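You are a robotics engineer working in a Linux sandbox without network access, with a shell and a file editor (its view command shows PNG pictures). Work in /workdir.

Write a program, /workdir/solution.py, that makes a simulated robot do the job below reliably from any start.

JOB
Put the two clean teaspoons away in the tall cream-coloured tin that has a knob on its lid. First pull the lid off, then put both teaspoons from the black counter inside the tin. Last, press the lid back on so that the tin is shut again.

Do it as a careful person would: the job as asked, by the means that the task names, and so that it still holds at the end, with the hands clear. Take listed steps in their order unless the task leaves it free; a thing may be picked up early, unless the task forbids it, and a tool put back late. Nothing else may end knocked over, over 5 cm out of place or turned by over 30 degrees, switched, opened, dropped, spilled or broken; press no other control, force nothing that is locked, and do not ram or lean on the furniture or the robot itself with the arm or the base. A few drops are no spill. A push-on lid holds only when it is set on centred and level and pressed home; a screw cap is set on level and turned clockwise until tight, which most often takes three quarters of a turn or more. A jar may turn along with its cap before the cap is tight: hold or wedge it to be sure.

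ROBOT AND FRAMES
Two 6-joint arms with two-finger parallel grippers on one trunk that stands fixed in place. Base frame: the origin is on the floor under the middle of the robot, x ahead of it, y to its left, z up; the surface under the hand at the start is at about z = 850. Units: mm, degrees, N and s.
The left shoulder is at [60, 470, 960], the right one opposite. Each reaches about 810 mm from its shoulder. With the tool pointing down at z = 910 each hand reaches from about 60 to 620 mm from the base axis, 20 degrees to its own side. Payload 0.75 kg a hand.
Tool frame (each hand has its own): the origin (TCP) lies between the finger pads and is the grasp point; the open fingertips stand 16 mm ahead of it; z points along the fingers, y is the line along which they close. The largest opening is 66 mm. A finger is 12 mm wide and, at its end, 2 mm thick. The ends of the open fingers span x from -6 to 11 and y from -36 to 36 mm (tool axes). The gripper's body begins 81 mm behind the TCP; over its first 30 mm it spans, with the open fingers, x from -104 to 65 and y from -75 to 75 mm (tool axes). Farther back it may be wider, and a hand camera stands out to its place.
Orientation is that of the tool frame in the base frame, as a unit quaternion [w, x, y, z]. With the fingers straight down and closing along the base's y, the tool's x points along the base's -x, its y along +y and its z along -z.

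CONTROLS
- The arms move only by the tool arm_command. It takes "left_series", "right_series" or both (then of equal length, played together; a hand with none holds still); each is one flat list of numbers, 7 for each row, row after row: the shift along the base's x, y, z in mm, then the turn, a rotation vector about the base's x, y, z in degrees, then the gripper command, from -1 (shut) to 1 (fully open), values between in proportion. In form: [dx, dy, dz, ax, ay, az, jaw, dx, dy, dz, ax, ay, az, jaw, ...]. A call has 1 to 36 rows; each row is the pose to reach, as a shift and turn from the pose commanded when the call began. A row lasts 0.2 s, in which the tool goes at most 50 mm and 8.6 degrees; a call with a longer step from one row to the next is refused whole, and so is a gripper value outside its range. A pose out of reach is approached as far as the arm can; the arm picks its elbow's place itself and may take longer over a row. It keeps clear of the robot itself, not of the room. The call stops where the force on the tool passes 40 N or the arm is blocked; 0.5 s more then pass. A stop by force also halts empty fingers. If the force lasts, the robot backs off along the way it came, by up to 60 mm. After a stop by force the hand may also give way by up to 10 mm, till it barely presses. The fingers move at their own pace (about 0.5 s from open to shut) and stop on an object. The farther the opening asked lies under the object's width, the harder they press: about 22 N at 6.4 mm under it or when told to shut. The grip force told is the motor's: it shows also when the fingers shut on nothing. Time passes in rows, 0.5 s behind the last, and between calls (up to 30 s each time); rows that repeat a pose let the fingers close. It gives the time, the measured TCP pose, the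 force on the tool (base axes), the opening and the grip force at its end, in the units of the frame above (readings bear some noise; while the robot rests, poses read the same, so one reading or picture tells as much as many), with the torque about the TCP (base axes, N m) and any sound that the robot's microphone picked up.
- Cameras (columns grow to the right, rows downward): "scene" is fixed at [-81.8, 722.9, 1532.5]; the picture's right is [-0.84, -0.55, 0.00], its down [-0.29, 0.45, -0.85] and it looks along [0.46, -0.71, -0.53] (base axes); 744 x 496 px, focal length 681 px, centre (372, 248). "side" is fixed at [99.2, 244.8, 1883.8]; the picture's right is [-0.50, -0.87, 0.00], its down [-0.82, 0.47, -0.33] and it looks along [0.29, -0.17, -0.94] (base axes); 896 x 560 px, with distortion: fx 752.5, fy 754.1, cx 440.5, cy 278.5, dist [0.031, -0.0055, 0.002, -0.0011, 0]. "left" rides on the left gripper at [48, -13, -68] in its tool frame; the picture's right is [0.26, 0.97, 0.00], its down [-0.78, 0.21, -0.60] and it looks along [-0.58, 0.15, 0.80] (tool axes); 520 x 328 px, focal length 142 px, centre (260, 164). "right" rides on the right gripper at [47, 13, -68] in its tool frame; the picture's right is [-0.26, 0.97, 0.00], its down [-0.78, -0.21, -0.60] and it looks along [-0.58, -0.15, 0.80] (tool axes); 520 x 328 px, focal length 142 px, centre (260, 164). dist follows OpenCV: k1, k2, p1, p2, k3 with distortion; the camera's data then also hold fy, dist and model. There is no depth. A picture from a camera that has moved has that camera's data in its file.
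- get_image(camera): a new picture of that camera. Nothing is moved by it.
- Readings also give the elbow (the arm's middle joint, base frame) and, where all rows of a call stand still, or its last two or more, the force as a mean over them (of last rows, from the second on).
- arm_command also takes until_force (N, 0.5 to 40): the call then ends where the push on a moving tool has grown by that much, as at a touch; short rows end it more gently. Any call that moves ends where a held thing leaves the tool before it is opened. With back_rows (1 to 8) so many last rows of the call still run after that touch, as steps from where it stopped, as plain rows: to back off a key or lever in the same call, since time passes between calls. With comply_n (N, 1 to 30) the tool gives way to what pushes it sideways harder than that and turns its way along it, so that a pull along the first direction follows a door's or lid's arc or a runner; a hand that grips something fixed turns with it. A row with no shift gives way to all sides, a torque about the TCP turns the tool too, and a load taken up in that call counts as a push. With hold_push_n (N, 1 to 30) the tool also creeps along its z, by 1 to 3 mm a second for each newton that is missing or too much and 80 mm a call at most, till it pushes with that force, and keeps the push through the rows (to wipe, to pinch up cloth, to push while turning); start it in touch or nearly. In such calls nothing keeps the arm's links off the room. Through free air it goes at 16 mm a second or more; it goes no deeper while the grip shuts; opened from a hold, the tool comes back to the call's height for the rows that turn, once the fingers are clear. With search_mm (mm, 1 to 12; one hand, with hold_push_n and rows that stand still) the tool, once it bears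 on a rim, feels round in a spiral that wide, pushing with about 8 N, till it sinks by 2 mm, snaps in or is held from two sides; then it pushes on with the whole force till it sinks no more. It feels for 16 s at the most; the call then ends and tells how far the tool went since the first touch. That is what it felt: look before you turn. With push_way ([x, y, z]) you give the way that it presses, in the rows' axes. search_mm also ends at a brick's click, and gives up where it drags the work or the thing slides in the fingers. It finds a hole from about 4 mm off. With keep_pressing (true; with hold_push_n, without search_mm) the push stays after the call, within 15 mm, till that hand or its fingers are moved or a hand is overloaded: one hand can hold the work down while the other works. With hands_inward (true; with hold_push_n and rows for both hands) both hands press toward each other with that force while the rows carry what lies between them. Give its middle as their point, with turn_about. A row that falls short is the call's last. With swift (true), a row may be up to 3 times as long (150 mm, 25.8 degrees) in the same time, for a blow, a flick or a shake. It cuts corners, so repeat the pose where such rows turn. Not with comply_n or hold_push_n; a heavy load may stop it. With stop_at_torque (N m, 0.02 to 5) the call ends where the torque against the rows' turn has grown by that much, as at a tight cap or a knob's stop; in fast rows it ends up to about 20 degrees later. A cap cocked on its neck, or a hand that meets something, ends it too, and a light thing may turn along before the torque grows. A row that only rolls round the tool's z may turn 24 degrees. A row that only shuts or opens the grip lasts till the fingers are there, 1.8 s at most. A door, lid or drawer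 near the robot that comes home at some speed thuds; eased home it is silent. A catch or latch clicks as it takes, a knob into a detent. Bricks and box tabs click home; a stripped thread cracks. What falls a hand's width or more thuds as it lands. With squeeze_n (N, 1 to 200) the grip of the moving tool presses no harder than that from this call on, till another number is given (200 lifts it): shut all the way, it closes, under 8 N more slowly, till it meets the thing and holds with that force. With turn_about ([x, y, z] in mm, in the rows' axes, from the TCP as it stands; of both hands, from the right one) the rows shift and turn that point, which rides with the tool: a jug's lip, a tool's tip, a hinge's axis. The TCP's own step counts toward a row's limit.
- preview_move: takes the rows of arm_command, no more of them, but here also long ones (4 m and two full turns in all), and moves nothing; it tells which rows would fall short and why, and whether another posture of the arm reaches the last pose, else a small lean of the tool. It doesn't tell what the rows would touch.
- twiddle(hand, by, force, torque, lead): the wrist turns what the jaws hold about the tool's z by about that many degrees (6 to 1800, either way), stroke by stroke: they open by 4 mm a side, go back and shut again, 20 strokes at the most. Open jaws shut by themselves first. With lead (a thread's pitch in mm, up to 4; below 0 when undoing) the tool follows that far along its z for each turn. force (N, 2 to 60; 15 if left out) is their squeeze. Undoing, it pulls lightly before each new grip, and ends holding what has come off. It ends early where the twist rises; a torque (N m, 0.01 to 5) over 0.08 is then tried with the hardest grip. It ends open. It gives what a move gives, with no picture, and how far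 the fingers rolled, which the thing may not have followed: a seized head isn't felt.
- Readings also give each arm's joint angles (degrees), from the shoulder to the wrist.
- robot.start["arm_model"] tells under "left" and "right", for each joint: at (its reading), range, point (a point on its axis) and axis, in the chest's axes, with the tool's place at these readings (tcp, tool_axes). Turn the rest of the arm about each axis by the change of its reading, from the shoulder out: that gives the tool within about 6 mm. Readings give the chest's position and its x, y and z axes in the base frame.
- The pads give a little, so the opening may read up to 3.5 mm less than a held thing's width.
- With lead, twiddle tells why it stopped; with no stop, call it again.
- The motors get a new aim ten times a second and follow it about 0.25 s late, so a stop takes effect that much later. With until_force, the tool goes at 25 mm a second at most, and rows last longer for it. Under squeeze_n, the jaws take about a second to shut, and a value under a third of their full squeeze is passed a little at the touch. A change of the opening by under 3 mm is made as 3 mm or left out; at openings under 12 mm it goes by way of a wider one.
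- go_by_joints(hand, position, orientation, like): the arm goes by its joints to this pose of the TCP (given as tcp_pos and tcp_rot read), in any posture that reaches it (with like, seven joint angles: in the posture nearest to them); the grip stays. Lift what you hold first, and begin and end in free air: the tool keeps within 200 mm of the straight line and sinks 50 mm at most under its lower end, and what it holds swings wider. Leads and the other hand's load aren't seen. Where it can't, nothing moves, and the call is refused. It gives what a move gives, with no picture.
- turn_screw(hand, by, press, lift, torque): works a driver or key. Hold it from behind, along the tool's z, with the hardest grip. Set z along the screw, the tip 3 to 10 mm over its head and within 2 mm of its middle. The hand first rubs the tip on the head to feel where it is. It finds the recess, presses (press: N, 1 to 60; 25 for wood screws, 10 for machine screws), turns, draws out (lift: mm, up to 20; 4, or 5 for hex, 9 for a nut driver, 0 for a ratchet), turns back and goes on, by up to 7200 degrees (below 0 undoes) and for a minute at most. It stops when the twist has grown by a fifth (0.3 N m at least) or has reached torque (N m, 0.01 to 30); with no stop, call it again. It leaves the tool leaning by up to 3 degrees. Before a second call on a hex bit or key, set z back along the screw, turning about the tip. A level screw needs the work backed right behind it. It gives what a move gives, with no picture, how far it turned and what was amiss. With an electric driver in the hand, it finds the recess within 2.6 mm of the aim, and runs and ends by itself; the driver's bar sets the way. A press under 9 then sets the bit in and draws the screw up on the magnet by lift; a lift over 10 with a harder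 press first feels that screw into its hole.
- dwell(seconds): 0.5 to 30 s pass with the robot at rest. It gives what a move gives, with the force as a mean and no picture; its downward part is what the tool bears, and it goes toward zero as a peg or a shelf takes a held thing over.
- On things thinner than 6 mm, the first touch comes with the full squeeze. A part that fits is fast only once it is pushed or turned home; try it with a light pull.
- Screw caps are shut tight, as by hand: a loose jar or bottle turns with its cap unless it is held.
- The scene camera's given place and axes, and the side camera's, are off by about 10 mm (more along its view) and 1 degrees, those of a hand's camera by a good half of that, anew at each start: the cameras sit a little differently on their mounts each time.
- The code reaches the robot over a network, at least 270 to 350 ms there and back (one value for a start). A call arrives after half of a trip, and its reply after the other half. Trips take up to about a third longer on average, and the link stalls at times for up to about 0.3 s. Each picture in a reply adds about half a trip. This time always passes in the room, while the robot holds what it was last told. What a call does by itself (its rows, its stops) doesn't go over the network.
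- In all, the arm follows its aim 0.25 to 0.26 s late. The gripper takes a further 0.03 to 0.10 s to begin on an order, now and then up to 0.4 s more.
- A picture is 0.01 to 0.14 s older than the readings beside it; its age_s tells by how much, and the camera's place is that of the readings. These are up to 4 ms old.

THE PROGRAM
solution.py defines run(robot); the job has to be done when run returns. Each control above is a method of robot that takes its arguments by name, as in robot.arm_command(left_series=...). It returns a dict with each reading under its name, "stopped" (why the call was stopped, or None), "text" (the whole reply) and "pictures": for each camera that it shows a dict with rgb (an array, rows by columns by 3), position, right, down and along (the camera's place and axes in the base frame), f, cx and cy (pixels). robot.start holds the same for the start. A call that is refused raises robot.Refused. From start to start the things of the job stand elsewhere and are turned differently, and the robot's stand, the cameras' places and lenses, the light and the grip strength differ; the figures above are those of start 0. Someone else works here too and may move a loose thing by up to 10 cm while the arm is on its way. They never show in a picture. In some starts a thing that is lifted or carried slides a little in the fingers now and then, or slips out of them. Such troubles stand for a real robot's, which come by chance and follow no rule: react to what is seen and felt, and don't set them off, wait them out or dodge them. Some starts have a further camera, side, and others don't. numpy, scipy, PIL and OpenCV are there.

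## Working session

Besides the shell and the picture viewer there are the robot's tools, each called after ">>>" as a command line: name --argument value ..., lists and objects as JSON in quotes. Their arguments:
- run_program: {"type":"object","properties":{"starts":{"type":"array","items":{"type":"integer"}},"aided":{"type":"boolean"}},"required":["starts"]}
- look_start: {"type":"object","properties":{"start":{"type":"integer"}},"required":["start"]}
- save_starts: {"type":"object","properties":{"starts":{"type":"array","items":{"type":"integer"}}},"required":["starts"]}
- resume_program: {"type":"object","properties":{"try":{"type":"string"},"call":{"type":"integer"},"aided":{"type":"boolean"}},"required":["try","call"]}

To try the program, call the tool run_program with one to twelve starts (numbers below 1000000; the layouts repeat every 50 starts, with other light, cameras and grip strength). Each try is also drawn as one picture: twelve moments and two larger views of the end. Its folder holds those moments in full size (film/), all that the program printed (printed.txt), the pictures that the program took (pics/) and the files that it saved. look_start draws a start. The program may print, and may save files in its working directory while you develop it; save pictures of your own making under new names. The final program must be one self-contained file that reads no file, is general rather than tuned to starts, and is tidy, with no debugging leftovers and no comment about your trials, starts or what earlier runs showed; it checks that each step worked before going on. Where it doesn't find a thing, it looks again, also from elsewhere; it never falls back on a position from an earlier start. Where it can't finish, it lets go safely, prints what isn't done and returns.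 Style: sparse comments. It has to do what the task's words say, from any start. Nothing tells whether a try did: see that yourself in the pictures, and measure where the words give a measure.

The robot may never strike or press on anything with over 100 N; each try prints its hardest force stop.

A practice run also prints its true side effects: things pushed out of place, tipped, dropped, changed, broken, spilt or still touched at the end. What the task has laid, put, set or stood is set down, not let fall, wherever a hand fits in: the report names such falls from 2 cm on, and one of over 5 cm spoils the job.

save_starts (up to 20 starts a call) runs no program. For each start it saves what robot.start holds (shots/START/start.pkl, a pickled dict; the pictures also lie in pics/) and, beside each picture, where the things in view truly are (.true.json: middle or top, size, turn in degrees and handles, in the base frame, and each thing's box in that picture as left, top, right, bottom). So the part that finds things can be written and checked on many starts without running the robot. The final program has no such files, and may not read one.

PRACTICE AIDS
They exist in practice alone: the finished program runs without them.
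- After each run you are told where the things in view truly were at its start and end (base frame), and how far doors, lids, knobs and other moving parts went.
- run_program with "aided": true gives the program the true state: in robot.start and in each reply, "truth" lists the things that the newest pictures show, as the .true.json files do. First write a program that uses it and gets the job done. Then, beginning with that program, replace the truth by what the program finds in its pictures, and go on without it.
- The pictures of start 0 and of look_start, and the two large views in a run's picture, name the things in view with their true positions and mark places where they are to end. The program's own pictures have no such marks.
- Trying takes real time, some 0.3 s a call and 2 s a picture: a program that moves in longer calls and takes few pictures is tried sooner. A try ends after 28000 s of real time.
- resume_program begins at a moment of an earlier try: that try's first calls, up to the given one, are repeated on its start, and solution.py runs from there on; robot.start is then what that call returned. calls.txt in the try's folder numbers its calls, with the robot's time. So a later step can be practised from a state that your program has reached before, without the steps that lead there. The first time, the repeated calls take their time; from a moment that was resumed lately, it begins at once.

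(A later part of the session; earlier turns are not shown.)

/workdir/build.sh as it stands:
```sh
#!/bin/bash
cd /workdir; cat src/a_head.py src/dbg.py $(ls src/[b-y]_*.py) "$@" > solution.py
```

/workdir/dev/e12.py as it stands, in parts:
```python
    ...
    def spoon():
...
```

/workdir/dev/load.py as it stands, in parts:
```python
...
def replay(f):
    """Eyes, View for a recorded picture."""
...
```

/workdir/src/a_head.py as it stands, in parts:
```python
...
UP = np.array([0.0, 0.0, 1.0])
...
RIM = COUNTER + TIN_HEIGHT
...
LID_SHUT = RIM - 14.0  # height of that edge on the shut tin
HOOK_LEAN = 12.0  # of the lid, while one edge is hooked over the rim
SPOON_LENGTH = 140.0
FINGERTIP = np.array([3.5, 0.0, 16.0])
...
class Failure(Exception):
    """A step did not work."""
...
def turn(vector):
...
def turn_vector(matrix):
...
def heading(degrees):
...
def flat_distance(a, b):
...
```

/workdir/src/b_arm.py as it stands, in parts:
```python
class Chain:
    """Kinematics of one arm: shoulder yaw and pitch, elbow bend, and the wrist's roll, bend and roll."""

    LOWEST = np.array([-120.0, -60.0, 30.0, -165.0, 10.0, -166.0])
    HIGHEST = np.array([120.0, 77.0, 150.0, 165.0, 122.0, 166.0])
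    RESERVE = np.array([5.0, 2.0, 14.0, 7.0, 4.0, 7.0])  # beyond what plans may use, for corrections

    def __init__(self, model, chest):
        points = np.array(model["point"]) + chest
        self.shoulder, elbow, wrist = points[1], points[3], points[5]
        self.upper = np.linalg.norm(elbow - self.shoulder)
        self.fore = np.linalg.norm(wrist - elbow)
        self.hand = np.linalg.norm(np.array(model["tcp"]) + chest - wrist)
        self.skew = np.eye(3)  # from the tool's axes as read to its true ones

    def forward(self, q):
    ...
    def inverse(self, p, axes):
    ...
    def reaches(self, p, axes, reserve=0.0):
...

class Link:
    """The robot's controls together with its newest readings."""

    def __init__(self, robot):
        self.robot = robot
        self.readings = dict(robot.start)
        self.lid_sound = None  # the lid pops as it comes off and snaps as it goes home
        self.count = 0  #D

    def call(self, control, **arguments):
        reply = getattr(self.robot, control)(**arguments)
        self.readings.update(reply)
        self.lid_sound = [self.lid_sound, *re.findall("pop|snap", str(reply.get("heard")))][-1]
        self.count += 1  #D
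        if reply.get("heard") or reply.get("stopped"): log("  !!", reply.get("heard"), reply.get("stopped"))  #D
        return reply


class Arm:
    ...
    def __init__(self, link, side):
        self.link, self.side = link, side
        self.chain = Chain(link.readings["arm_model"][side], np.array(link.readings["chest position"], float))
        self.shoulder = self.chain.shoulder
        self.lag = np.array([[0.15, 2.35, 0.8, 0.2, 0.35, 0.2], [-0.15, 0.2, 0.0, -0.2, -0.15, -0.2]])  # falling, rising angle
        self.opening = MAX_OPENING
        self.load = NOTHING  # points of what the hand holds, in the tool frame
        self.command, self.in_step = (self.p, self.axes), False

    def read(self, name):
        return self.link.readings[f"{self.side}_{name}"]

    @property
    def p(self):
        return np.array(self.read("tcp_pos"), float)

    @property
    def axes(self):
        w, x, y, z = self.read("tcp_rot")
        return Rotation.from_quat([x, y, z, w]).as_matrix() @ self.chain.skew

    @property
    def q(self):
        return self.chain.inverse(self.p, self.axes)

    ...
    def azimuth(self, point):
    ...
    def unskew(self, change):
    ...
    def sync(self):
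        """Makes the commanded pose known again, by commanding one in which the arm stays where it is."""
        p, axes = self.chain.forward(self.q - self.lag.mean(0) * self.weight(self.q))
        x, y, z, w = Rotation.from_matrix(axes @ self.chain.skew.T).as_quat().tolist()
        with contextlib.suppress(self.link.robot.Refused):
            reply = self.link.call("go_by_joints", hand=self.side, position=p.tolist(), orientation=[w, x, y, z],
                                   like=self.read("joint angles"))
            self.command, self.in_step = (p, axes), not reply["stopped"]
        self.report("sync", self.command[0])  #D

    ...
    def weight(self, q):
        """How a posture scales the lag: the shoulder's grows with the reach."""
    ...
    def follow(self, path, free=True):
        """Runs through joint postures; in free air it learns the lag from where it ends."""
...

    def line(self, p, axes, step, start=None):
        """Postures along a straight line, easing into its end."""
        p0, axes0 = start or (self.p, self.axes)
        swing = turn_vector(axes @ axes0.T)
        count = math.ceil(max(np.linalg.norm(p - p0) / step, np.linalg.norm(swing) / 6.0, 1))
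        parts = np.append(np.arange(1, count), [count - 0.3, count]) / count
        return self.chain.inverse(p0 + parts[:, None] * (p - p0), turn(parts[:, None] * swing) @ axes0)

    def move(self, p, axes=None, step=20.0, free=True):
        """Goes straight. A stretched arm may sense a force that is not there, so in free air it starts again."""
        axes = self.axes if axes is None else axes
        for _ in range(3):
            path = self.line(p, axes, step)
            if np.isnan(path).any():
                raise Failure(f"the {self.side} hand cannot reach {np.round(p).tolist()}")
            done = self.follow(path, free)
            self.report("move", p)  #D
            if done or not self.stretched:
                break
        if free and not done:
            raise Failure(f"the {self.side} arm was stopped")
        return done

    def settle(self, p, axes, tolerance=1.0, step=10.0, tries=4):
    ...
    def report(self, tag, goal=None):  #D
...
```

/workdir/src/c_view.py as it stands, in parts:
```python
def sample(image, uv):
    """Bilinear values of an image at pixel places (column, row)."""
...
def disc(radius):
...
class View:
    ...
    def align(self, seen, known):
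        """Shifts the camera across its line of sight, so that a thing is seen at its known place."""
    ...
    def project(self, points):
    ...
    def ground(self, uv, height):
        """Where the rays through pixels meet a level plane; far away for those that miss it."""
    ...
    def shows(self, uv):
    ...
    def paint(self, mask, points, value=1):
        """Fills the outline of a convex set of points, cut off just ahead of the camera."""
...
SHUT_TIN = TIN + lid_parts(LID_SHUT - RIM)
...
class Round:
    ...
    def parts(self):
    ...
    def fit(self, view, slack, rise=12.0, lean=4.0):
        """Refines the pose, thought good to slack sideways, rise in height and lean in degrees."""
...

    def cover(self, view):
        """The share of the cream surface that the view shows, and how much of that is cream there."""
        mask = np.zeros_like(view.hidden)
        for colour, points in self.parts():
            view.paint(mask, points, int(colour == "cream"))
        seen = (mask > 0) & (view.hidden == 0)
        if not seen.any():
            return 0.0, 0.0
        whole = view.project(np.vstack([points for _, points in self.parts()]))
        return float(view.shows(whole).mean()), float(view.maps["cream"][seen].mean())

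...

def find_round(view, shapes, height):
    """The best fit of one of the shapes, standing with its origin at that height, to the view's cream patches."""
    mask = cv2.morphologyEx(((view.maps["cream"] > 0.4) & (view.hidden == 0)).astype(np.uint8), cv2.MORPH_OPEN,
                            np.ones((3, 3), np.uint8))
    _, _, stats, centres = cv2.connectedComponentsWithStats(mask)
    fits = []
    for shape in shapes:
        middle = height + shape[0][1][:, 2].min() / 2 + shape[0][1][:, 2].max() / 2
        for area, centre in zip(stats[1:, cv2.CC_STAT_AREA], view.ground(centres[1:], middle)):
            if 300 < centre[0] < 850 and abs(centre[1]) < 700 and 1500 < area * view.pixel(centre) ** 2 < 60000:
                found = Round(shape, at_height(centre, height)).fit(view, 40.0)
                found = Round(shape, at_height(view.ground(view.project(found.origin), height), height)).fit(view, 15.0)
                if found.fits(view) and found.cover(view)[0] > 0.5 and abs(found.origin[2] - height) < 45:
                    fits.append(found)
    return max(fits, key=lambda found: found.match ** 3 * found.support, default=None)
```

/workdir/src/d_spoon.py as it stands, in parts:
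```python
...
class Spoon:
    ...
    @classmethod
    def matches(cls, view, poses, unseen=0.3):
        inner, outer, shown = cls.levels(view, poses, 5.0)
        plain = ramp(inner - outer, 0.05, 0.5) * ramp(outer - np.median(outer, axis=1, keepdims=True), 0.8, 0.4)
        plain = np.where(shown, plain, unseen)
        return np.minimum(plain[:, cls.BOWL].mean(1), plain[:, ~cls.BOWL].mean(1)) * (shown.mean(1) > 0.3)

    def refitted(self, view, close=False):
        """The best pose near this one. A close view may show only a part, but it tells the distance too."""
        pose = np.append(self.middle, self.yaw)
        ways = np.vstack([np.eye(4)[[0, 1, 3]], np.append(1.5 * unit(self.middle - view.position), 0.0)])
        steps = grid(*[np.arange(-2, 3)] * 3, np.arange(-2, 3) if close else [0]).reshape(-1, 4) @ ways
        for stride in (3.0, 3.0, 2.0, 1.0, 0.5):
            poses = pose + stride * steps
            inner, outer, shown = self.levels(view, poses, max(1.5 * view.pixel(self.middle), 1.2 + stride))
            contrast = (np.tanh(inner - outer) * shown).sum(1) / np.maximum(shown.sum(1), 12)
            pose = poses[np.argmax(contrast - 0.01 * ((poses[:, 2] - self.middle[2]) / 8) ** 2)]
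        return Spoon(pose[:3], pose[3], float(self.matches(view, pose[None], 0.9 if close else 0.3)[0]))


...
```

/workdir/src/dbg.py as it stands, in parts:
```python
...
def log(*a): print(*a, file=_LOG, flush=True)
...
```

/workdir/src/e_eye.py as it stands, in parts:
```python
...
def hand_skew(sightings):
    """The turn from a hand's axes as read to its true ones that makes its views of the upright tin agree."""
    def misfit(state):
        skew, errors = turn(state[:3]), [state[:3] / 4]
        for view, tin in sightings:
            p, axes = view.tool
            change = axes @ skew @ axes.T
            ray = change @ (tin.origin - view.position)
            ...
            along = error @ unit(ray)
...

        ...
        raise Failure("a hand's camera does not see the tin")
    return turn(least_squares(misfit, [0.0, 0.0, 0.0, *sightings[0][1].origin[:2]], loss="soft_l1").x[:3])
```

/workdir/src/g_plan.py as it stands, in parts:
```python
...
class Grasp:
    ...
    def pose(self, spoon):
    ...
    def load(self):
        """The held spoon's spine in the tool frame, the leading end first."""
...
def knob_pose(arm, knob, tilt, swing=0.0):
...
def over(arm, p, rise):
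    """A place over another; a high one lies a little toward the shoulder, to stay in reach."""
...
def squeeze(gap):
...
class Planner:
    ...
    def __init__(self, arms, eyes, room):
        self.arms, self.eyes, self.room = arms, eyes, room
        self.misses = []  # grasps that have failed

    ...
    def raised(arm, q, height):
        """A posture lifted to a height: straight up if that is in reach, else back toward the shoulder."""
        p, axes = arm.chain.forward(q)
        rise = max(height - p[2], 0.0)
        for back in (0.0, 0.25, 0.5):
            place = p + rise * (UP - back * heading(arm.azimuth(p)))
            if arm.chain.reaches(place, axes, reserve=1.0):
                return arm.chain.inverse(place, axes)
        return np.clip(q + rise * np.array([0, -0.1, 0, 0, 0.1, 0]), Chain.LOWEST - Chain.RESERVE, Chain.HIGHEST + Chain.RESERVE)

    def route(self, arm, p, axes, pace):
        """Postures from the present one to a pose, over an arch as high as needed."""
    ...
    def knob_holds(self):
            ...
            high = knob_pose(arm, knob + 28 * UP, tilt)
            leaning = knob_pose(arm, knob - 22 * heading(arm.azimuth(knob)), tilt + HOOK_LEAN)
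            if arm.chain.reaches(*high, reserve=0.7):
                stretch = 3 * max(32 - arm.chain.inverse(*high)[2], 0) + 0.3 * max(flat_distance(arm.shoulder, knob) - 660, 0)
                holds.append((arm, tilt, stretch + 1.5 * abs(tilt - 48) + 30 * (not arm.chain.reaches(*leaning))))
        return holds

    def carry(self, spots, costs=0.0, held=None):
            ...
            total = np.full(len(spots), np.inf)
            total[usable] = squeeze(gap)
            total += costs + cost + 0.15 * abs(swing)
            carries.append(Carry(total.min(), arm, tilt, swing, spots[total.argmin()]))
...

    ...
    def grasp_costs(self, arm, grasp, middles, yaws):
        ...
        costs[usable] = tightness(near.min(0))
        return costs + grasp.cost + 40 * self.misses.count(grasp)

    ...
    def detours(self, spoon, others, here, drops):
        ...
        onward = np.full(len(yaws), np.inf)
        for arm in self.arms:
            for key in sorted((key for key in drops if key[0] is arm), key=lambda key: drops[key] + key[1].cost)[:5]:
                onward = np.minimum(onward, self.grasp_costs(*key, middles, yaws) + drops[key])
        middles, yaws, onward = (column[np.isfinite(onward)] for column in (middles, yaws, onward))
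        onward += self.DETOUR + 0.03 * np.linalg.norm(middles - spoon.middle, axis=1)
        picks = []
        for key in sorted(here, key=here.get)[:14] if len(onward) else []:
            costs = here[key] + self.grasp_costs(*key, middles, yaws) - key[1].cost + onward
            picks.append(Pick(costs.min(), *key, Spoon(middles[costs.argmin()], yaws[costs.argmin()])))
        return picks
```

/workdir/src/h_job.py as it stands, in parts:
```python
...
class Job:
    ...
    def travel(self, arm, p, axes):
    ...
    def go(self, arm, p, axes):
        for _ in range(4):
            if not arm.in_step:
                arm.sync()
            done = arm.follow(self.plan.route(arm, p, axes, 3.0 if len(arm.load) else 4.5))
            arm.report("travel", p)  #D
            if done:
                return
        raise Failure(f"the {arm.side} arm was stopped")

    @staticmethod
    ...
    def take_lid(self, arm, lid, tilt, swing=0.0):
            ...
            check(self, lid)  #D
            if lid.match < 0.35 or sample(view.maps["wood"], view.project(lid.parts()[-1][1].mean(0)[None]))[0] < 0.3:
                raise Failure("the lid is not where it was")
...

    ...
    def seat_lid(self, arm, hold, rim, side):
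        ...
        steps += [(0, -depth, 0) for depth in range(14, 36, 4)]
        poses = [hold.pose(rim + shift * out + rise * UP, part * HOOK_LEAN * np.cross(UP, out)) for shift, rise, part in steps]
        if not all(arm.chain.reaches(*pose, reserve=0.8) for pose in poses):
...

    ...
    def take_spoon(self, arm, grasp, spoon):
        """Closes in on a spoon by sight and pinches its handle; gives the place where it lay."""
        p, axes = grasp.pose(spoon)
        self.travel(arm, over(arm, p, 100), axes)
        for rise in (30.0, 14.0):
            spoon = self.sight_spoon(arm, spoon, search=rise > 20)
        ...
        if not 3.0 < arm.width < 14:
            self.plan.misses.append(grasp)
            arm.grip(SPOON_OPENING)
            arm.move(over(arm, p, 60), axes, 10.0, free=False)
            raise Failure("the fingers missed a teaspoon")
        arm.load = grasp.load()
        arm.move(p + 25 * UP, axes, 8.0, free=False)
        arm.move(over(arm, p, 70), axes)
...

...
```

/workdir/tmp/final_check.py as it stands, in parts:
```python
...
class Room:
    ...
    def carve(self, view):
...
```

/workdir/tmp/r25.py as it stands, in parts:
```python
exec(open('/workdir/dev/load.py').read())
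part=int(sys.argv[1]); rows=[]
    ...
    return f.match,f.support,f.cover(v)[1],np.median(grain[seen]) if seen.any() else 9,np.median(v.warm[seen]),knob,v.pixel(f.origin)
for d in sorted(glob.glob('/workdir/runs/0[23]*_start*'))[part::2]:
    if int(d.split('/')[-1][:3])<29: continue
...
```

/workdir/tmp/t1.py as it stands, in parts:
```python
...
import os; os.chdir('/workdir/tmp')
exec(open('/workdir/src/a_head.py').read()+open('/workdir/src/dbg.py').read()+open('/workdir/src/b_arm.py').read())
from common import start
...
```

```bash
cd /workdir && python3 - <<'E'
def sub(f,a,b):
    s=open(f).read(); assert s.count(a)==1,(f,a,s.count(a)); open(f,'w').write(s.replace(a,b))
B,C,D,Ey,G,H='src/b_arm.py','src/c_view.py','src/d_spoon.py','src/e_eye.py','src/g_plan.py','src/h_job.py'
a=open(C).read(); i=a.index('    def cover(self'); j=a.index('def find_round')
a=a[:i]+'''    def shown(self, view):
        return view.shows(view.project(np.vstack([points for _, points in self.parts()]))).mean()

    def fits(self, view):
        """Whether the outline fits, the surface within it is a smooth cream, and the knob is where it belongs."""
        mask = np.zeros_like(view.hidden)
        for colour, points in self.parts():
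            view.paint(mask, points, int(colour == "cream"))
        surface = (cv2.erode(mask, disc(1)) > 0) & (view.hidden == 0)
        if self.match < 0.55 or self.support < 40 or not surface.any():
            return False
        grain = np.abs(np.log(view.bright) - cv2.GaussianBlur(np.log(view.bright), (0, 0), 2.0))
        return view.maps["cream"][surface].mean() > 0.6 and np.median(grain[surface]) < 0.03 and not self.lacks_knob(view)

    def lacks_knob(self, view):
        colour, points = self.parts()[-1]
        uv = view.project(points.mean(0, keepdims=True))
        return colour == "wood" and view.shows(uv)[0] and sample(view.maps["wood"], uv)[0] < 0.3


'''+a[j:]
open(C,'w').write(a)
sub(C,'found.cover(view)[0] > 0.5','found.shown(view) > 0.5')
sub(H,'''lid.match < 0.35 or sample(view.maps["wood"], view.project(lid.parts()[-1][1].mean(0)[None]))[0] < 0.3:''','lid.match < 0.35 or lid.lacks_knob(view):')
sub(D,'''    def matches(cls, view, poses, unseen=0.3):
''','''    def matches(cls, view, poses, close=False):
        """How plainly both handle and bowl stand out. A close view may miss a part, or have glare beside the bowl."""
''')
sub(D,'''        plain = np.where(shown, plain, unseen)
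        return np.minimum(plain[:, cls.BOWL].mean(1), plain[:, ~cls.BOWL].mean(1)) * (shown.mean(1) > 0.3)''','''        plain = np.where(shown, plain, 0.9 if close else 0.3)
        return np.minimum(plain[:, cls.BOWL].mean(1) + 0.22 * close, plain[:, ~cls.BOWL].mean(1)) * (shown.mean(1) > 0.3)''')
sub(D,'pose[None], 0.9 if close else 0.3)','pose[None], close)')
E
cat > tmp/r27.py <<'E'
exec(open('/workdir/dev/load.py').read())
part=int(sys.argv[1])
_ls=least_squares
def least_squares(*a,**k):
    global RES; RES=_ls(*a,**k); return RES
for d in sorted(glob.glob('/workdir/runs/0[23]*_start*'))[part::2]:
    if int(d.split('/')[-1][:3])<29: continue
    vs=[replay(f)[1] for f in sorted(glob.glob(d+'/v*.pkl'))[:12]]
    vs=[v for v in vs if v.tool is not None and np.abs(turn_vector(replay(v.file)[0].arms[0].chain.skew)).max()==0]
    s=d[-12:]
    for side in('left','right'):
        S=[(v,t) for v in vs if v.name==side and (t:=find_round(v,(SHUT_TIN,),RIM))]
        k=turn_vector(hand_skew(S)); r=RES.fun[3:].reshape(-1,6)
        s+=f' | {len(S)} {k} {np.linalg.norm(r[:,:3],axis=1)*3}'
    print(s,flush=True)
E
(OMP_NUM_THREADS=1 python3 tmp/r27.py 0 & OMP_NUM_THREADS=1 python3 tmp/r27.py 1; wait) 2>&1 | sed 's/  */ /g' | tail -30
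```

```text
029_start104 | 4 [0.1 2.5 0.5] [1.4 0.3 2.3 3.8] | 4 [-0.3 2.2 -1.8] [1.8 0.8 5.7 5.5]
029_start110 | 4 [ 1.2 -0. 1.3] [ 0.4 1.5 10. 5.6] | 4 [ 2.1 0.4 -1.7] [ 3.6 3.2 2.5 12. ]
029_start112 | 4 [0.4 0.9 0. ] [1. 1. 1.6 1.9] | 4 [-1. 2. 3.2] [3.1 0.6 4.5 2.7]
029_start167 | 3 [-1.9 -0.4 -1.1] [1.4 9. 3.6] | 4 [-0.1 -1.4 0.1] [ 2.4 1.6 11.2 12.2]
029_start183 | 4 [-0.6 -0.8 1.7] [1.8 1.4 7.5 8.7] | 2 [-0.2 -0.2 -1.8] [1.4 2. ]
029_start175 | 4 [ 1.3 -1.8 0.5] [3.5 1.6 4.3 3.1] | 4 [ 0.9 -0. -0.4] [0.3 1.3 3.5 3.5]
030_start105 | 5 [ 3.5 -0.6 -0.9] [ 2.8 3.9 2. 10.2 7.6] | 4 [-1.5 -0.7 -0.2] [2.7 2. 5.7 6.8]
030_start102 | 4 [-0.9 1.6 -0.9] [1.4 1.5 7. 1.3] | 4 [-0.1 1.8 -5.2] [1.7 0.5 2.8 1.4]
030_start124 | 5 [ 2.6 1.5 -4.2] [3.7 3.7 2.2 7.5 8.9] | 4 [-1.6 -1.6 -1.6] [2.6 1.9 3.5 5. ]
030_start113 | 3 [-0. 2. 4.2] [0.8 1.8 2.4] | 4 [-0.3 -1.9 -1.4] [3.7 1.7 7.3 7.8]
030_start160 | 4 [1.1 0.1 1.4] [0.4 1.6 9. 6. ] | 3 [ 2.6 0.6 -1.2] [ 0.7 3.2 10.2]
030_start143 | 4 [ 1.6 -0.4 -1.8] [1.6 1.6 6.4 5.5] | 5 [ 1.2 -2.1 -0.1] [ 4.9 1.7 2.3 10. 4.7]
031_start106 | 4 [ 0.4 -1.9 -0.9] [3.4 1.2 3.8 3.7] | 4 [-0.5 0.9 0.3] [0.5 0.7 1.5 0.6]
031_start103 | 4 [ 0.6 0.8 -1.1] [0.3 1. 1.6 2.7] | 4 [-2. 0.9 0.3] [1. 1.4 7.1 8. ]
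031_start108 | 5 [ 0.6 -0.6 -0.6] [0.4 1.9 1.5 1. 1.6] | 4 [-2. 0.9 2.9] [1.3 1. 6.5 8.7]
031_start107 | 4 [-0.2 -0.9 1.4] [1.4 0.4 3. 1.3] | 4 [-0.9 2.8 -2.7] [2.5 1.2 7. 5.2]
031_start114 | 4 [ 0.3 -2.4 1.7] [3.5 0.7 3.2 2.2] | 4 [-1. 1.5 4.8] [1.3 0.6 4.6 3.1]
031_start111 | 4 [0.4 1.5 2.5] [0.7 0.9 2.7 4.8] | 5 [ 1.2 0.3 -0.8] [2.6 1.7 1.9 1.5 3.7]
031_start140 | 5 [-0.6 0. -0.8] [1.4 1.2 0.9 2.8 0.7] | 5 [-1.3 -2.4 -0.7] [4.7 2.7 1.8 6.1 3.9]
031_start129 | 4 [ 0.1 -1.2 3.6] [2.9 0.7 3. 2.4] | 4 [-2.4 0.9 0.5] [2.1 2. 5.7 8.1]
031_start147 | 4 [-1.3 0.1 1. ] [0.4 1.6 4. 2.9] | 4 [1.9 3. 4. ] [ 2.7 3.2 11.6 13.9]
031_start144 | 4 [ 0.2 -0.4 0.8] [1.7 1.3 1. 0.9] | 4 [-1.9 -0.6 1.6] [1.6 1.6 4.6 6.7]
032_start119 | 4 [ 0.4 -1.2 0.9] [0.9 0.8 5.5 3.6] | 3 [0.7 2.2 4.6] [1.1 1.7 5.8]
032_start118 | 4 [ 0.8 0.6 -1.2] [1.4 0.7 4.5 5.2] | 4 [0.2 0.8 1.3] [0.2 0.2 1.6 2.8]
032_start128 | 3 [-0.3 1. 0.8] [0.1 1.3 1.2] | 4 [0.2 0.6 0.9] [0.6 1.1 1.4 0.5]
032_start123 | 4 [1.3 0.9 1.5] [0.5 1.3 4.8 4.3] | 4 [-1.4 0.3 -3.9] [1.1 1.8 4.7 5.9]
032_start194 | 4 [ 0.1 -0.3 0.9] [1.2 1.4 0.7 1.2] | 4 [-1.8 -0.5 1.8] [1.7 1.6 4.3 6.6]
032_start137 | 4 [2.1 3. 3.5] [ 3.2 2. 8.6 10.3] | 5 [-1.4 -0.3 1. ] [1.2 2.6 1.1 2.5 3.4]
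```

```bash
cd /workdir && python3 - <<'E'
def sub(f,a,b):
    s=open(f).read(); assert s.count(a)==1,(f,a,s.count(a)); open(f,'w').write(s.replace(a,b))
B,C,D,Ey,G,H='src/b_arm.py','src/c_view.py','src/d_spoon.py','src/e_eye.py','src/g_plan.py','src/h_job.py'
sub(Ey,'''    return turn(least_squares(misfit, [0.0, 0.0, 0.0, *sightings[0][1].origin[:2]], loss="soft_l1").x[:3])''',
'''    fit = least_squares(misfit, [0.0, 0.0, 0.0, *sightings[0][1].origin[:2]], loss="soft_l1")
    if np.abs(fit.fun).max() > 7:
        raise Failure("a hand's views of the tin do not agree")
    return turn(fit.x[:3])''')
sub(H,'''        for arm in self.arms:
            own = [view for view in views if view.name == arm.side]
            skew = hand_skew([(view, tin) for view in own if (tin := find_round(view, (SHUT_TIN,), RIM))])
            log("skew", arm.side, turn_vector(skew))  #D
            arm.unskew(skew)
            for view in own:
                view.unskew(skew)
                self.room.carve(view)
        for view in views:
            if view.tool is None and (tin := find_round(view, (SHUT_TIN,), RIM)):
                view.align(tin.origin, self.room.tin)
                self.room.carve(view)
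''','''        tins = {view: tin for view in views
                if (tin := find_round(view, (SHUT_TIN,), RIM)) and flat_distance(tin.origin, self.room.tin) < 130}
        skews = {arm.side: hand_skew([(view, tins[view]) for view in tins if view.name == arm.side]) for arm in self.arms}
        for arm in self.arms:
            log("skew", arm.side, turn_vector(skews[arm.side]))  #D
            arm.unskew(skews[arm.side])
        for view in views:
            if view.name in skews:
                view.unskew(skews[view.name])
            elif view in tins:
                view.align(tins[view].origin, self.room.tin)
            else:
                continue
            self.room.carve(view)
''')
# stops
sub(B,'''    @property
    def stretched(self):
        return self.q[2] < 48

''','')
sub(B,'''        p, axes = self.chain.forward(self.q - self.lag.mean(0) * self.weight(self.q))
        x, y''','''        self.command, self.in_step = (self.p, self.axes), False
        p, axes = self.chain.forward(self.q - self.lag.mean(0) * self.weight(self.q))
        x, y''')
sub(B,'''                self.command, self.in_step = (self.p, self.axes), False
                if "left''','''                self.sync()
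                if "left''')
sub(B,'''    def move(self, p, axes=None, step=20.0, free=True):
        """Goes straight. A stretched arm may sense a force that is not there, so in free air it starts again."""
        axes = self.axes if axes is None else axes
        for _ in range(3):
            path = self.line(p, axes, step)
            if np.isnan(path).any():
                raise Failure(f"the {self.side} hand cannot reach {np.round(p).tolist()}")
            done = self.follow(path, free)
            self.report("move", p)  #D
            if done or not self.stretched:
                break
        if free and not done:
            raise Failure(f"the {self.side} arm was stopped")
        return done
''','''    def pursue(self, plan, free=True):
        """Follows planned postures. A stretched arm's friction can pass for a force, so it goes on while it gains ground."""
        if not self.in_step:
            self.sync()
        for _ in range(12):
            before, path = self.p, plan()
            if np.isnan(path).any():
                raise Failure(f"the {self.side} hand cannot reach far enough")
            if self.follow(path, free):
                return True
            if self.q[2] > Chain.EASY_BEND + 8 or np.linalg.norm(self.p - before) < 1.5:
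                break
        if free:
            raise Failure(f"the {self.side} arm was stopped")
        return False

    def move(self, p, axes=None, step=20.0, free=True):
        """Goes straight; False if something was in the way."""
        axes = self.axes if axes is None else axes
        done = self.pursue(lambda: self.line(p, axes, step), free)  #D
        self.report("move", p)  #D
        return done  #D
        #F return self.pursue(lambda: self.line(p, axes, step), free)
''')
sub(B,'''    def line(self, p, axes, step, start=None):
        """Postures along a straight line, easing into its end."""
        p0, axes0 = start or (self.p, self.axes)
''','''    def line(self, p, axes, step):
        """Postures along a straight line, easing into its end."""
        p0, axes0 = self.p, self.axes
''')
sub(B,'''# beyond what plans may use, for corrections
''','''# beyond what plans may use, for corrections
    EASY_BEND = 44.0  # with a straighter elbow the joints' friction reads as a large force
''')
sub(B,'''

class Link:''','''
    def stretch(self, p, axes):
        return np.maximum(self.EASY_BEND - self.inverse(p, axes)[..., 2], 0)


class Link:''')
sub(H,'''        for _ in range(4):
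            if not arm.in_step:
                arm.sync()
            done = arm.follow(self.plan.route(arm, p, axes, 3.0 if len(arm.load) else 4.5))
            arm.report("travel", p)  #D
            if done:
                return
        raise Failure(f"the {arm.side} arm was stopped")
''','''        arm.pursue(lambda: self.plan.route(arm, p, axes, 3.0 if len(arm.load) else 4.5))
        arm.report("travel", p)  #D
''')
sub(G,'''            leaning = knob_pose(arm, knob - 22 * heading(arm.azimuth(knob)), tilt + HOOK_LEAN)
            if arm.chain.reaches(*high, reserve=0.7):
                stretch = 3 * max(32 - arm.chain.inverse(*high)[2], 0) + 0.3 * max(flat_distance(arm.shoulder, knob) - 660, 0)
                holds.append((arm, tilt, stretch + 1.5 * abs(tilt - 48) + 30 * (not arm.chain.reaches(*leaning))))
''','''            if arm.chain.reaches(*high, reserve=0.7):
                holds.append((arm, tilt, 3 * arm.chain.stretch(*high) + 1.5 * abs(tilt - 48)))
''')
sub(G,'''            total[usable] = squeeze(gap)
''','''            total[usable] = squeeze(gap) + 2 * arm.chain.stretch(places[:, usable], axes[usable]).max(0, initial=0)
''')
sub(G,'''        rise = max(height - p[2], 0.0)
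        for back in (0.0, 0.25, 0.5):
            place = p + rise * (UP - back * heading(arm.azimuth(p)))
            if arm.chain.reaches(place, axes, reserve=1.0):
                return arm.chain.inverse(place, axes)
''','''        rise = max(height - p[2], 0.0)
        places = p + rise * (UP - np.multiply.outer([0.0, 0.25, 0.5], heading(arm.azimuth(p))))
        places = places[arm.chain.reaches(places, axes, reserve=1.0)]
        if len(places):
            return arm.chain.inverse(places[np.argmin(arm.chain.stretch(places, axes))], axes)
''')
sub(G,'straight up if that is in reach, else','straight up if that is in easy reach, else')
sub('src/a_head.py','HOOK_LEAN = 12.0  # of the lid, while one edge is hooked over the rim\n','')
sub(H,'part * HOOK_LEAN * np.cross(UP, out)','part * 12 * np.cross(UP, out)')
sub(G,'''        self.misses = []  # grasps that have failed''','''        self.misses = []  # grasps that have failed, and where''')
sub(G,'''        return costs + grasp.cost + 40 * self.misses.count(grasp)''','''        misses = sum(flat_distance(middles, place) < 25 for missed, place in self.misses if missed == grasp)
        return costs + grasp.cost + 40 * misses''')
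sub(H,'''        p, axes = grasp.pose(spoon)
        self.travel(arm, over(arm, p, 100), axes)
''','''        self.plan.misses.append((grasp, spoon.middle))
        p, axes = grasp.pose(spoon)
        self.travel(arm, over(arm, p, 100), axes)
''')
sub(H,'''            self.plan.misses.append(grasp)
''','')
sub(H,'''        arm.load = grasp.load()
''','''        self.plan.misses.pop()
        arm.load = grasp.load()
''')
E
grep -n "stretched\|start=" src/*.py; python3 tmp/r14.py 031_start1[014][034] 032 2>&1 | cut -c1-120
```

```text
src/b_arm.py:181:        """Follows planned postures. A stretched arm's friction can pass for a force, so it goes on while it gains ground."""
031_start103 tin [527.  36.] lid left [656. 208.] 48 0 22 1.4s
    [460. 200.] 42 left 45,1,24 11.2s
    [ 480. -190.] 50 right 45,1,0 10.9s
031_start114 tin [495. -83.] lid right [ 656. -176.] 48 15 21 1.0s
    [410. 150.] 50 left 45,1,0 8.2s
    [ 430. -240.] 96 right 56,0,0 12.5s
031_start140 tin [622.  68.] lid left [632. 232.] 57 -15 32 0.8s
    [410. 250.] 43 left 45,1,12 6.0s
    [ 430. -140.] 72 right 45,1,12 6.6s
031_start144 tin [627. -76.] lid right [ 680. -248.] 57 -15 36 0.3s
    [460. 150.] 56 left 45,1,36 5.9s
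    [ 480. -240.] 43 right 45,1,12 6.1s
032_start118 tin [502.  58.] lid left [656. 208.] 48 0 21 1.5s
    [460. 250.] 40 left 45,1,24 8.9s
    [ 480. -140.] 69 right 68,1,0 8.8s
032_start119 tin [481.  72.] lid left [608. 208.] 48 0 19 1.3s
    [410. 250.] 38 left 45,1,30 7.8s
    [ 430. -140.] 45 right 45,1,0 7.6s
032_start123 tin [600.  23.] lid left [656. 184.] 60 -15 37 0.5s
    [410. 250.] 60 left 45,1,0 6.5s
    [ 430. -140.] 55 right 56,1,0 6.7s
032_start128 tin [459. -70.] lid right [ 632. -152.] 48 15 21 1.4s
    [410. 150.] 43 left 45,1,12 8.3s
    [ 430. -240.] 93 right 56,0,0 13.6s
032_start137 tin [579.   7.] lid left [656. 160.] 57 -15 33 0.8s
    [410. 250.] 43 left 45,1,12 6.6s
    [ 430. -140.] 54 right 56,1,0 6.4s
032_start194 tin [627. -76.] lid right [ 680. -248.] 57 -15 36 0.3s
    [460. 150.] 56 left 45,1,36 5.6s
    [ 480. -240.] 45 right 45,1,12 5.8s
```

```bash
cd /workdir && sed -i 's/        for _ in range(12):/        for _ in range(12 if free else 3):/' src/b_arm.py && ./build.sh && python3 final.py tmp/final_check.py
```

```text
1712 lines; longest 129
```

>>> run_program --starts '[119,123,144,187,174,190,120,127]' --aided true

```text
start 119: the program ran to its end; ended at 368 s after 188 calls; force stops 0; side effects: none; picture: runs/033_start119/film.png
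truly, at the start (base frame, mm): tea canister middle [481.0, 72.0, 917.0], turned 146.0 degrees; teaspoon middle [410.0, 250.0, 857.0], turned -90.0 degrees; teaspoon middle [430.0, -140.0, 857.0], turned -90.0 degrees; lid middle [481.0, 72.0, 993.0], turned 146.0 degrees; can of tomatoes middle [330.0, 50.0, 905.0], turned -90.0 degrees; ramekin middle [350.0, -310.0, 873.0], turned -90.0 degrees
truly, at the end (base frame, mm): tea canister middle [479.0, 74.0, 917.0], turned 145.0 degrees; teaspoon middle [486.0, 81.0, 907.0], turned 132.0 degrees; teaspoon middle [477.0, 75.0, 906.0], turned -116.0 degrees; kitchen scale middle [390.0, -530.0, 859.0], turned -90.0 degrees; kitchen scale tare button middle [304.0, -585.0, 869.0], slid to -0.0 (shut 0.0, open 2.0); ramekin middle [350.0, -310.0, 873.0], turned -90.0 degrees; mortar middle [598.0, -362.0, 895.0], turned -90.0 degrees; garlic skin middle [558.0, 567.0, 866.0], turned -90.0 degrees; garlic skin middle [563.0, 556.0, 866.0], turned -90.0 degrees; garlic skin middle [578.0, 557.0, 866.0], turned -90.0 degrees; pestle middle [620.0, -570.0, 869.0], turned -65.0 degrees; lid middle [479.0, 74.0, 993.0], turned 144.0 degrees
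truly, parts that move: kitchen scale tare button slides from 0 (shut) to 2 (open) mm: -0 at the start, -0 to -0 on the way, -0 at the end

start 123: the program ran to its end; ended at 370 s after 190 calls; force stops 0; side effects: none; picture: runs/033_start123/film.png
truly, at the start (base frame, mm): tea canister middle [600.0, 23.0, 917.0], turned 41.0 degrees; teaspoon middle [410.0, 250.0, 857.0], turned -90.0 degrees; teaspoon middle [430.0, -140.0, 857.0], turned -90.0 degrees; can of tomatoes middle [330.0, 50.0, 905.0], turned -90.0 degrees; ramekin middle [350.0, -310.0, 873.0], turned -90.0 degrees; lid middle [600.0, 23.0, 993.0], turned 41.0 degrees
truly, at the end (base frame, mm): tea canister middle [598.0, 20.0, 917.0], turned 40.0 degrees; teaspoon middle [604.0, 25.0, 907.0], turned 131.0 degrees; teaspoon middle [602.0, 21.0, 910.0], turned -142.0 degrees; kitchen scale middle [390.0, -530.0, 859.0], turned -90.0 degrees; kitchen scale tare button middle [304.0, -585.0, 869.0], slid to -0.0 (shut 0.0, open 2.0); ramekin middle [350.0, -310.0, 873.0], turned -90.0 degrees; garlic bulb middle [569.0, 569.0, 877.0], turned -90.0 degrees; garlic skin middle [558.0, 567.0, 866.0], turned -90.0 degrees; garlic skin middle [563.0, 556.0, 866.0], turned -90.0 degrees; mortar middle [598.0, -362.0, 895.0], turned -90.0 degrees; garlic skin middle [578.0, 557.0, 866.0], turned -90.0 degrees; garlic skin middle [579.0, 574.0, 866.0], turned -90.0 degrees; pestle middle [620.0, -570.0, 869.0], turned -65.0 degrees
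truly, parts that move: kitchen scale tare button slides from 0 (shut) to 2 (open) mm: -0 at the start, -0 to -0 on the way, -0 at the end

start 144: the program ran to its end; ended at 541 s after 293 calls; force stops 1, the hardest at 40 N; side effects: none; picture: runs/033_start144/film.png
truly, at the start (base frame, mm): tea canister middle [627.0, -76.0, 917.0], turned 63.0 degrees; teaspoon middle [460.0, 150.0, 857.0], turned -90.0 degrees; teaspoon middle [480.0, -240.0, 857.0], turned -90.0 degrees; can of tomatoes middle [380.0, -50.0, 905.0], turned -90.0 degrees; lid middle [627.0, -76.0, 993.0], turned 63.0 degrees; ramekin middle [400.0, -410.0, 873.0], turned -90.0 degrees; garlic bulb middle [619.0, 469.0, 877.0], turned -90.0 degrees; garlic skin middle [608.0, 467.0, 866.0], turned -90.0 degrees; garlic skin middle [613.0, 456.0, 866.0], turned -90.0 degrees
truly, at the end (base frame, mm): tea canister middle [626.0, -76.0, 917.0], turned 62.0 degrees; teaspoon middle [616.0, -63.0, 917.0], turned -25.0 degrees; teaspoon middle [639.0, -79.0, 915.0], turned -154.0 degrees; ramekin middle [400.0, -410.0, 873.0], turned -90.0 degrees; kitchen scale middle [440.0, -630.0, 859.0], turned -90.0 degrees; garlic bulb middle [619.0, 469.0, 877.0], turned -90.0 degrees; kitchen scale tare button middle [354.0, -685.0, 869.0], slid to -0.0 (shut 0.0, open 2.0); garlic skin middle [613.0, 456.0, 866.0], turned -90.0 degrees; mortar middle [648.0, -462.0, 895.0], turned -90.0 degrees; garlic skin middle [628.0, 457.0, 866.0], turned -90.0 degrees
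truly, parts that move: kitchen scale tare button slides from 0 (shut) to 2 (open) mm: -0 at the start, -0 to -0 on the way, -0 at the end
  trouble: stow_spoon 98 something slipped out of the left hand
  trouble: close_tin 219 something slipped out of the right hand

start 187: the program ran to its end; ended at 574 s after 288 calls; force stops 0; side effects: none; picture: runs/033_start187/film.png
truly, at the start (base frame, mm): tea canister middle [579.0, 7.0, 917.0], turned 55.0 degrees; teaspoon middle [410.0, 250.0, 857.0], turned -90.0 degrees; teaspoon middle [430.0, -140.0, 857.0], turned -90.0 degrees; can of tomatoes middle [330.0, 50.0, 905.0], turned -90.0 degrees; kitchen scale tare button middle [304.0, -585.0, 869.0], slid to -0.0 (shut 0.0, open 2.0); kitchen scale middle [390.0, -530.0, 859.0], turned -90.0 degrees; ramekin middle [350.0, -310.0, 873.0], turned -90.0 degrees; lid middle [579.0, 7.0, 993.0], turned 55.0 degrees; mortar middle [598.0, -362.0, 895.0], turned -90.0 degrees; pestle middle [620.0, -570.0, 869.0], turned -65.0 degrees
truly, at the end (base frame, mm): tea canister middle [571.0, -1.0, 917.0], turned 51.0 degrees; teaspoon middle [580.0, 6.0, 908.0], turned 122.0 degrees; teaspoon middle [572.0, -2.0, 907.0], turned -143.0 degrees; kitchen scale middle [390.0, -530.0, 859.0], turned -90.0 degrees; ramekin middle [350.0, -310.0, 873.0], turned -90.0 degrees; garlic bulb middle [569.0, 569.0, 877.0], turned -90.0 degrees; mortar middle [598.0, -362.0, 895.0], turned -90.0 degrees; garlic skin middle [558.0, 567.0, 866.0], turned -90.0 degrees; garlic skin middle [563.0, 556.0, 866.0], turned -90.0 degrees; garlic skin middle [578.0, 557.0, 866.0], turned -90.0 degrees; garlic skin middle [579.0, 574.0, 866.0], turned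 -90.0 degrees; pestle middle [620.0, -570.0, 869.0], turned -65.0 degrees
truly, parts that move: kitchen scale tare button slides from 0 (shut) to 2 (open) mm: -0 at the start, -0 to -0 on the way, -0 at the end; dial turns from 0 (shut) to 355 (open) degrees: 0 at the start, 0 to 0 on the way, 0 at the end
  trouble: stow_spoon 88 a teaspoon is not where it was
  trouble: stow_spoon 171 something slipped out of the right hand

start 174: the program ran to its end; ended at 365 s after 195 calls; force stops 0; side effects: none; picture: runs/033_start174/film.png
truly, at the start (base frame, mm): tea canister middle [625.0, -69.0, 917.0], turned -17.0 degrees; teaspoon middle [460.0, 150.0, 857.0], turned -90.0 degrees; teaspoon middle [480.0, -240.0, 857.0], turned -90.0 degrees; can of tomatoes middle [380.0, -50.0, 905.0], turned -90.0 degrees; lid middle [625.0, -69.0, 993.0], turned -17.0 degrees; garlic skin middle [608.0, 467.0, 866.0], turned -90.0 degrees; ramekin middle [400.0, -410.0, 873.0], turned -90.0 degrees
truly, at the end (base frame, mm): tea canister middle [626.0, -72.0, 917.0], turned -20.0 degrees; teaspoon middle [633.0, -67.0, 905.0], turned -60.0 degrees; teaspoon middle [633.0, -75.0, 911.0], turned -156.0 degrees; ramekin middle [400.0, -410.0, 873.0], turned -90.0 degrees; kitchen scale middle [440.0, -630.0, 859.0], turned -90.0 degrees; kitchen scale tare button middle [354.0, -685.0, 869.0], slid to -0.0 (shut 0.0, open 2.0); mortar middle [648.0, -462.0, 895.0], turned -90.0 degrees
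truly, parts that move: kitchen scale tare button slides from 0 (shut) to 2 (open) mm: -0 at the start, -0 to -0 on the way, -0 at the end

start 190: the program ran to its end; ended at 492 s after 267 calls; force stops 0; side effects: none; picture: runs/033_start190/film.png
truly, at the start (base frame, mm): tea canister middle [622.0, 68.0, 917.0], turned 159.0 degrees; teaspoon middle [410.0, 250.0, 857.0], turned -90.0 degrees; teaspoon middle [430.0, -140.0, 857.0], turned -90.0 degrees; can of tomatoes middle [330.0, 50.0, 905.0], turned -90.0 degrees; ramekin middle [350.0, -310.0, 873.0], turned -90.0 degrees; lid middle [622.0, 68.0, 993.0], turned 159.0 degrees
truly, at the end (base frame, mm): tea canister middle [624.0, 74.0, 917.0], turned 160.0 degrees; teaspoon middle [636.0, 69.0, 916.0], turned 147.0 degrees; teaspoon middle [624.0, 47.0, 920.0], turned 72.0 degrees; kitchen scale middle [390.0, -530.0, 859.0], turned -90.0 degrees; kitchen scale tare button middle [304.0, -585.0, 869.0], slid to -0.0 (shut 0.0, open 2.0); ramekin middle [350.0, -310.0, 873.0], turned -90.0 degrees; mortar middle [598.0, -362.0, 895.0], turned -90.0 degrees; pestle middle [620.0, -570.0, 869.0], turned -65.0 degrees
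truly, parts that move: kitchen scale tare button slides from 0 (shut) to 2 (open) mm: -0 at the start, -0 to -0 on the way, -0 at the end
  no snap 183
  no snap 201
  trouble: close_tin 212 the lid does not go home

start 120: the program ran to its end; ended at 357 s after 196 calls; force stops 0; side effects: none; picture: runs/033_start120/film.png
truly, at the start (base frame, mm): tea canister middle [574.0, 12.0, 917.0], turned 167.0 degrees; teaspoon middle [410.0, 250.0, 857.0], turned -90.0 degrees; teaspoon middle [430.0, -140.0, 857.0], turned -90.0 degrees; can of tomatoes middle [330.0, 50.0, 905.0], turned -90.0 degrees; lid middle [574.0, 12.0, 993.0], turned 167.0 degrees; ramekin middle [350.0, -310.0, 873.0], turned -90.0 degrees
truly, at the end (base frame, mm): tea canister middle [574.0, 14.0, 917.0], turned 168.0 degrees; teaspoon middle [589.0, 6.0, 918.0], turned 136.0 degrees; teaspoon middle [580.0, 21.0, 913.0], turned -145.0 degrees; kitchen scale middle [390.0, -530.0, 859.0], turned -90.0 degrees; kitchen scale tare button middle [304.0, -585.0, 869.0], slid to -0.0 (shut 0.0, open 2.0); ramekin middle [350.0, -310.0, 873.0], turned -90.0 degrees; garlic bulb middle [569.0, 569.0, 877.0], turned -90.0 degrees; garlic skin middle [558.0, 566.0, 866.0], turned -90.0 degrees; garlic skin middle [563.0, 555.0, 866.0], turned -90.0 degrees; mortar middle [598.0, -362.0, 895.0], turned -90.0 degrees; garlic skin middle [579.0, 557.0, 866.0], turned -90.0 degrees; garlic skin middle [579.0, 574.0, 866.0], turned -90.0 degrees; pestle middle [620.0, -570.0, 869.0], turned -65.0 degrees
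truly, parts that move: kitchen scale tare button slides from 0 (shut) to 2 (open) mm: -0 at the start, -0 to -0 on the way, -0 at the end

start 127: the program ran to its end; ended at 457 s after 261 calls; force stops 0; side effects: none; picture: runs/033_start127/film.png
truly, at the start (base frame, mm): tea canister middle [566.0, -4.0, 917.0], turned -127.0 degrees; teaspoon middle [410.0, 150.0, 857.0], turned -90.0 degrees; teaspoon middle [430.0, -240.0, 857.0], turned -90.0 degrees; can of tomatoes middle [330.0, -50.0, 905.0], turned -90.0 degrees; lid middle [566.0, -4.0, 993.0], turned -127.0 degrees; ramekin middle [350.0, -410.0, 873.0], turned -90.0 degrees
truly, at the end (base frame, mm): tea canister middle [569.0, -9.0, 917.0], turned -131.0 degrees; teaspoon middle [584.0, -14.0, 917.0], turned 142.0 degrees; teaspoon middle [570.0, -12.0, 906.0], turned -141.0 degrees; ramekin middle [350.0, -410.0, 873.0], turned -90.0 degrees; kitchen scale middle [390.0, -630.0, 859.0], turned -90.0 degrees; mortar middle [598.0, -462.0, 895.0], turned -90.0 degrees; garlic skin middle [563.0, 456.0, 866.0], turned -90.0 degrees; garlic skin middle [578.0, 457.0, 866.0], turned -90.0 degrees; kitchen scale tare button middle [304.0, -685.0, 869.0], slid to -0.0 (shut 0.0, open 2.0); pestle middle [620.0, -670.0, 869.0], turned -65.0 degrees
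truly, parts that move: kitchen scale tare button slides from 0 (shut) to 2 (open) mm: -0 at the start, -0 to -0 on the way, -0 at the end
  trouble: close_tin 188 the lid did not stay on
```

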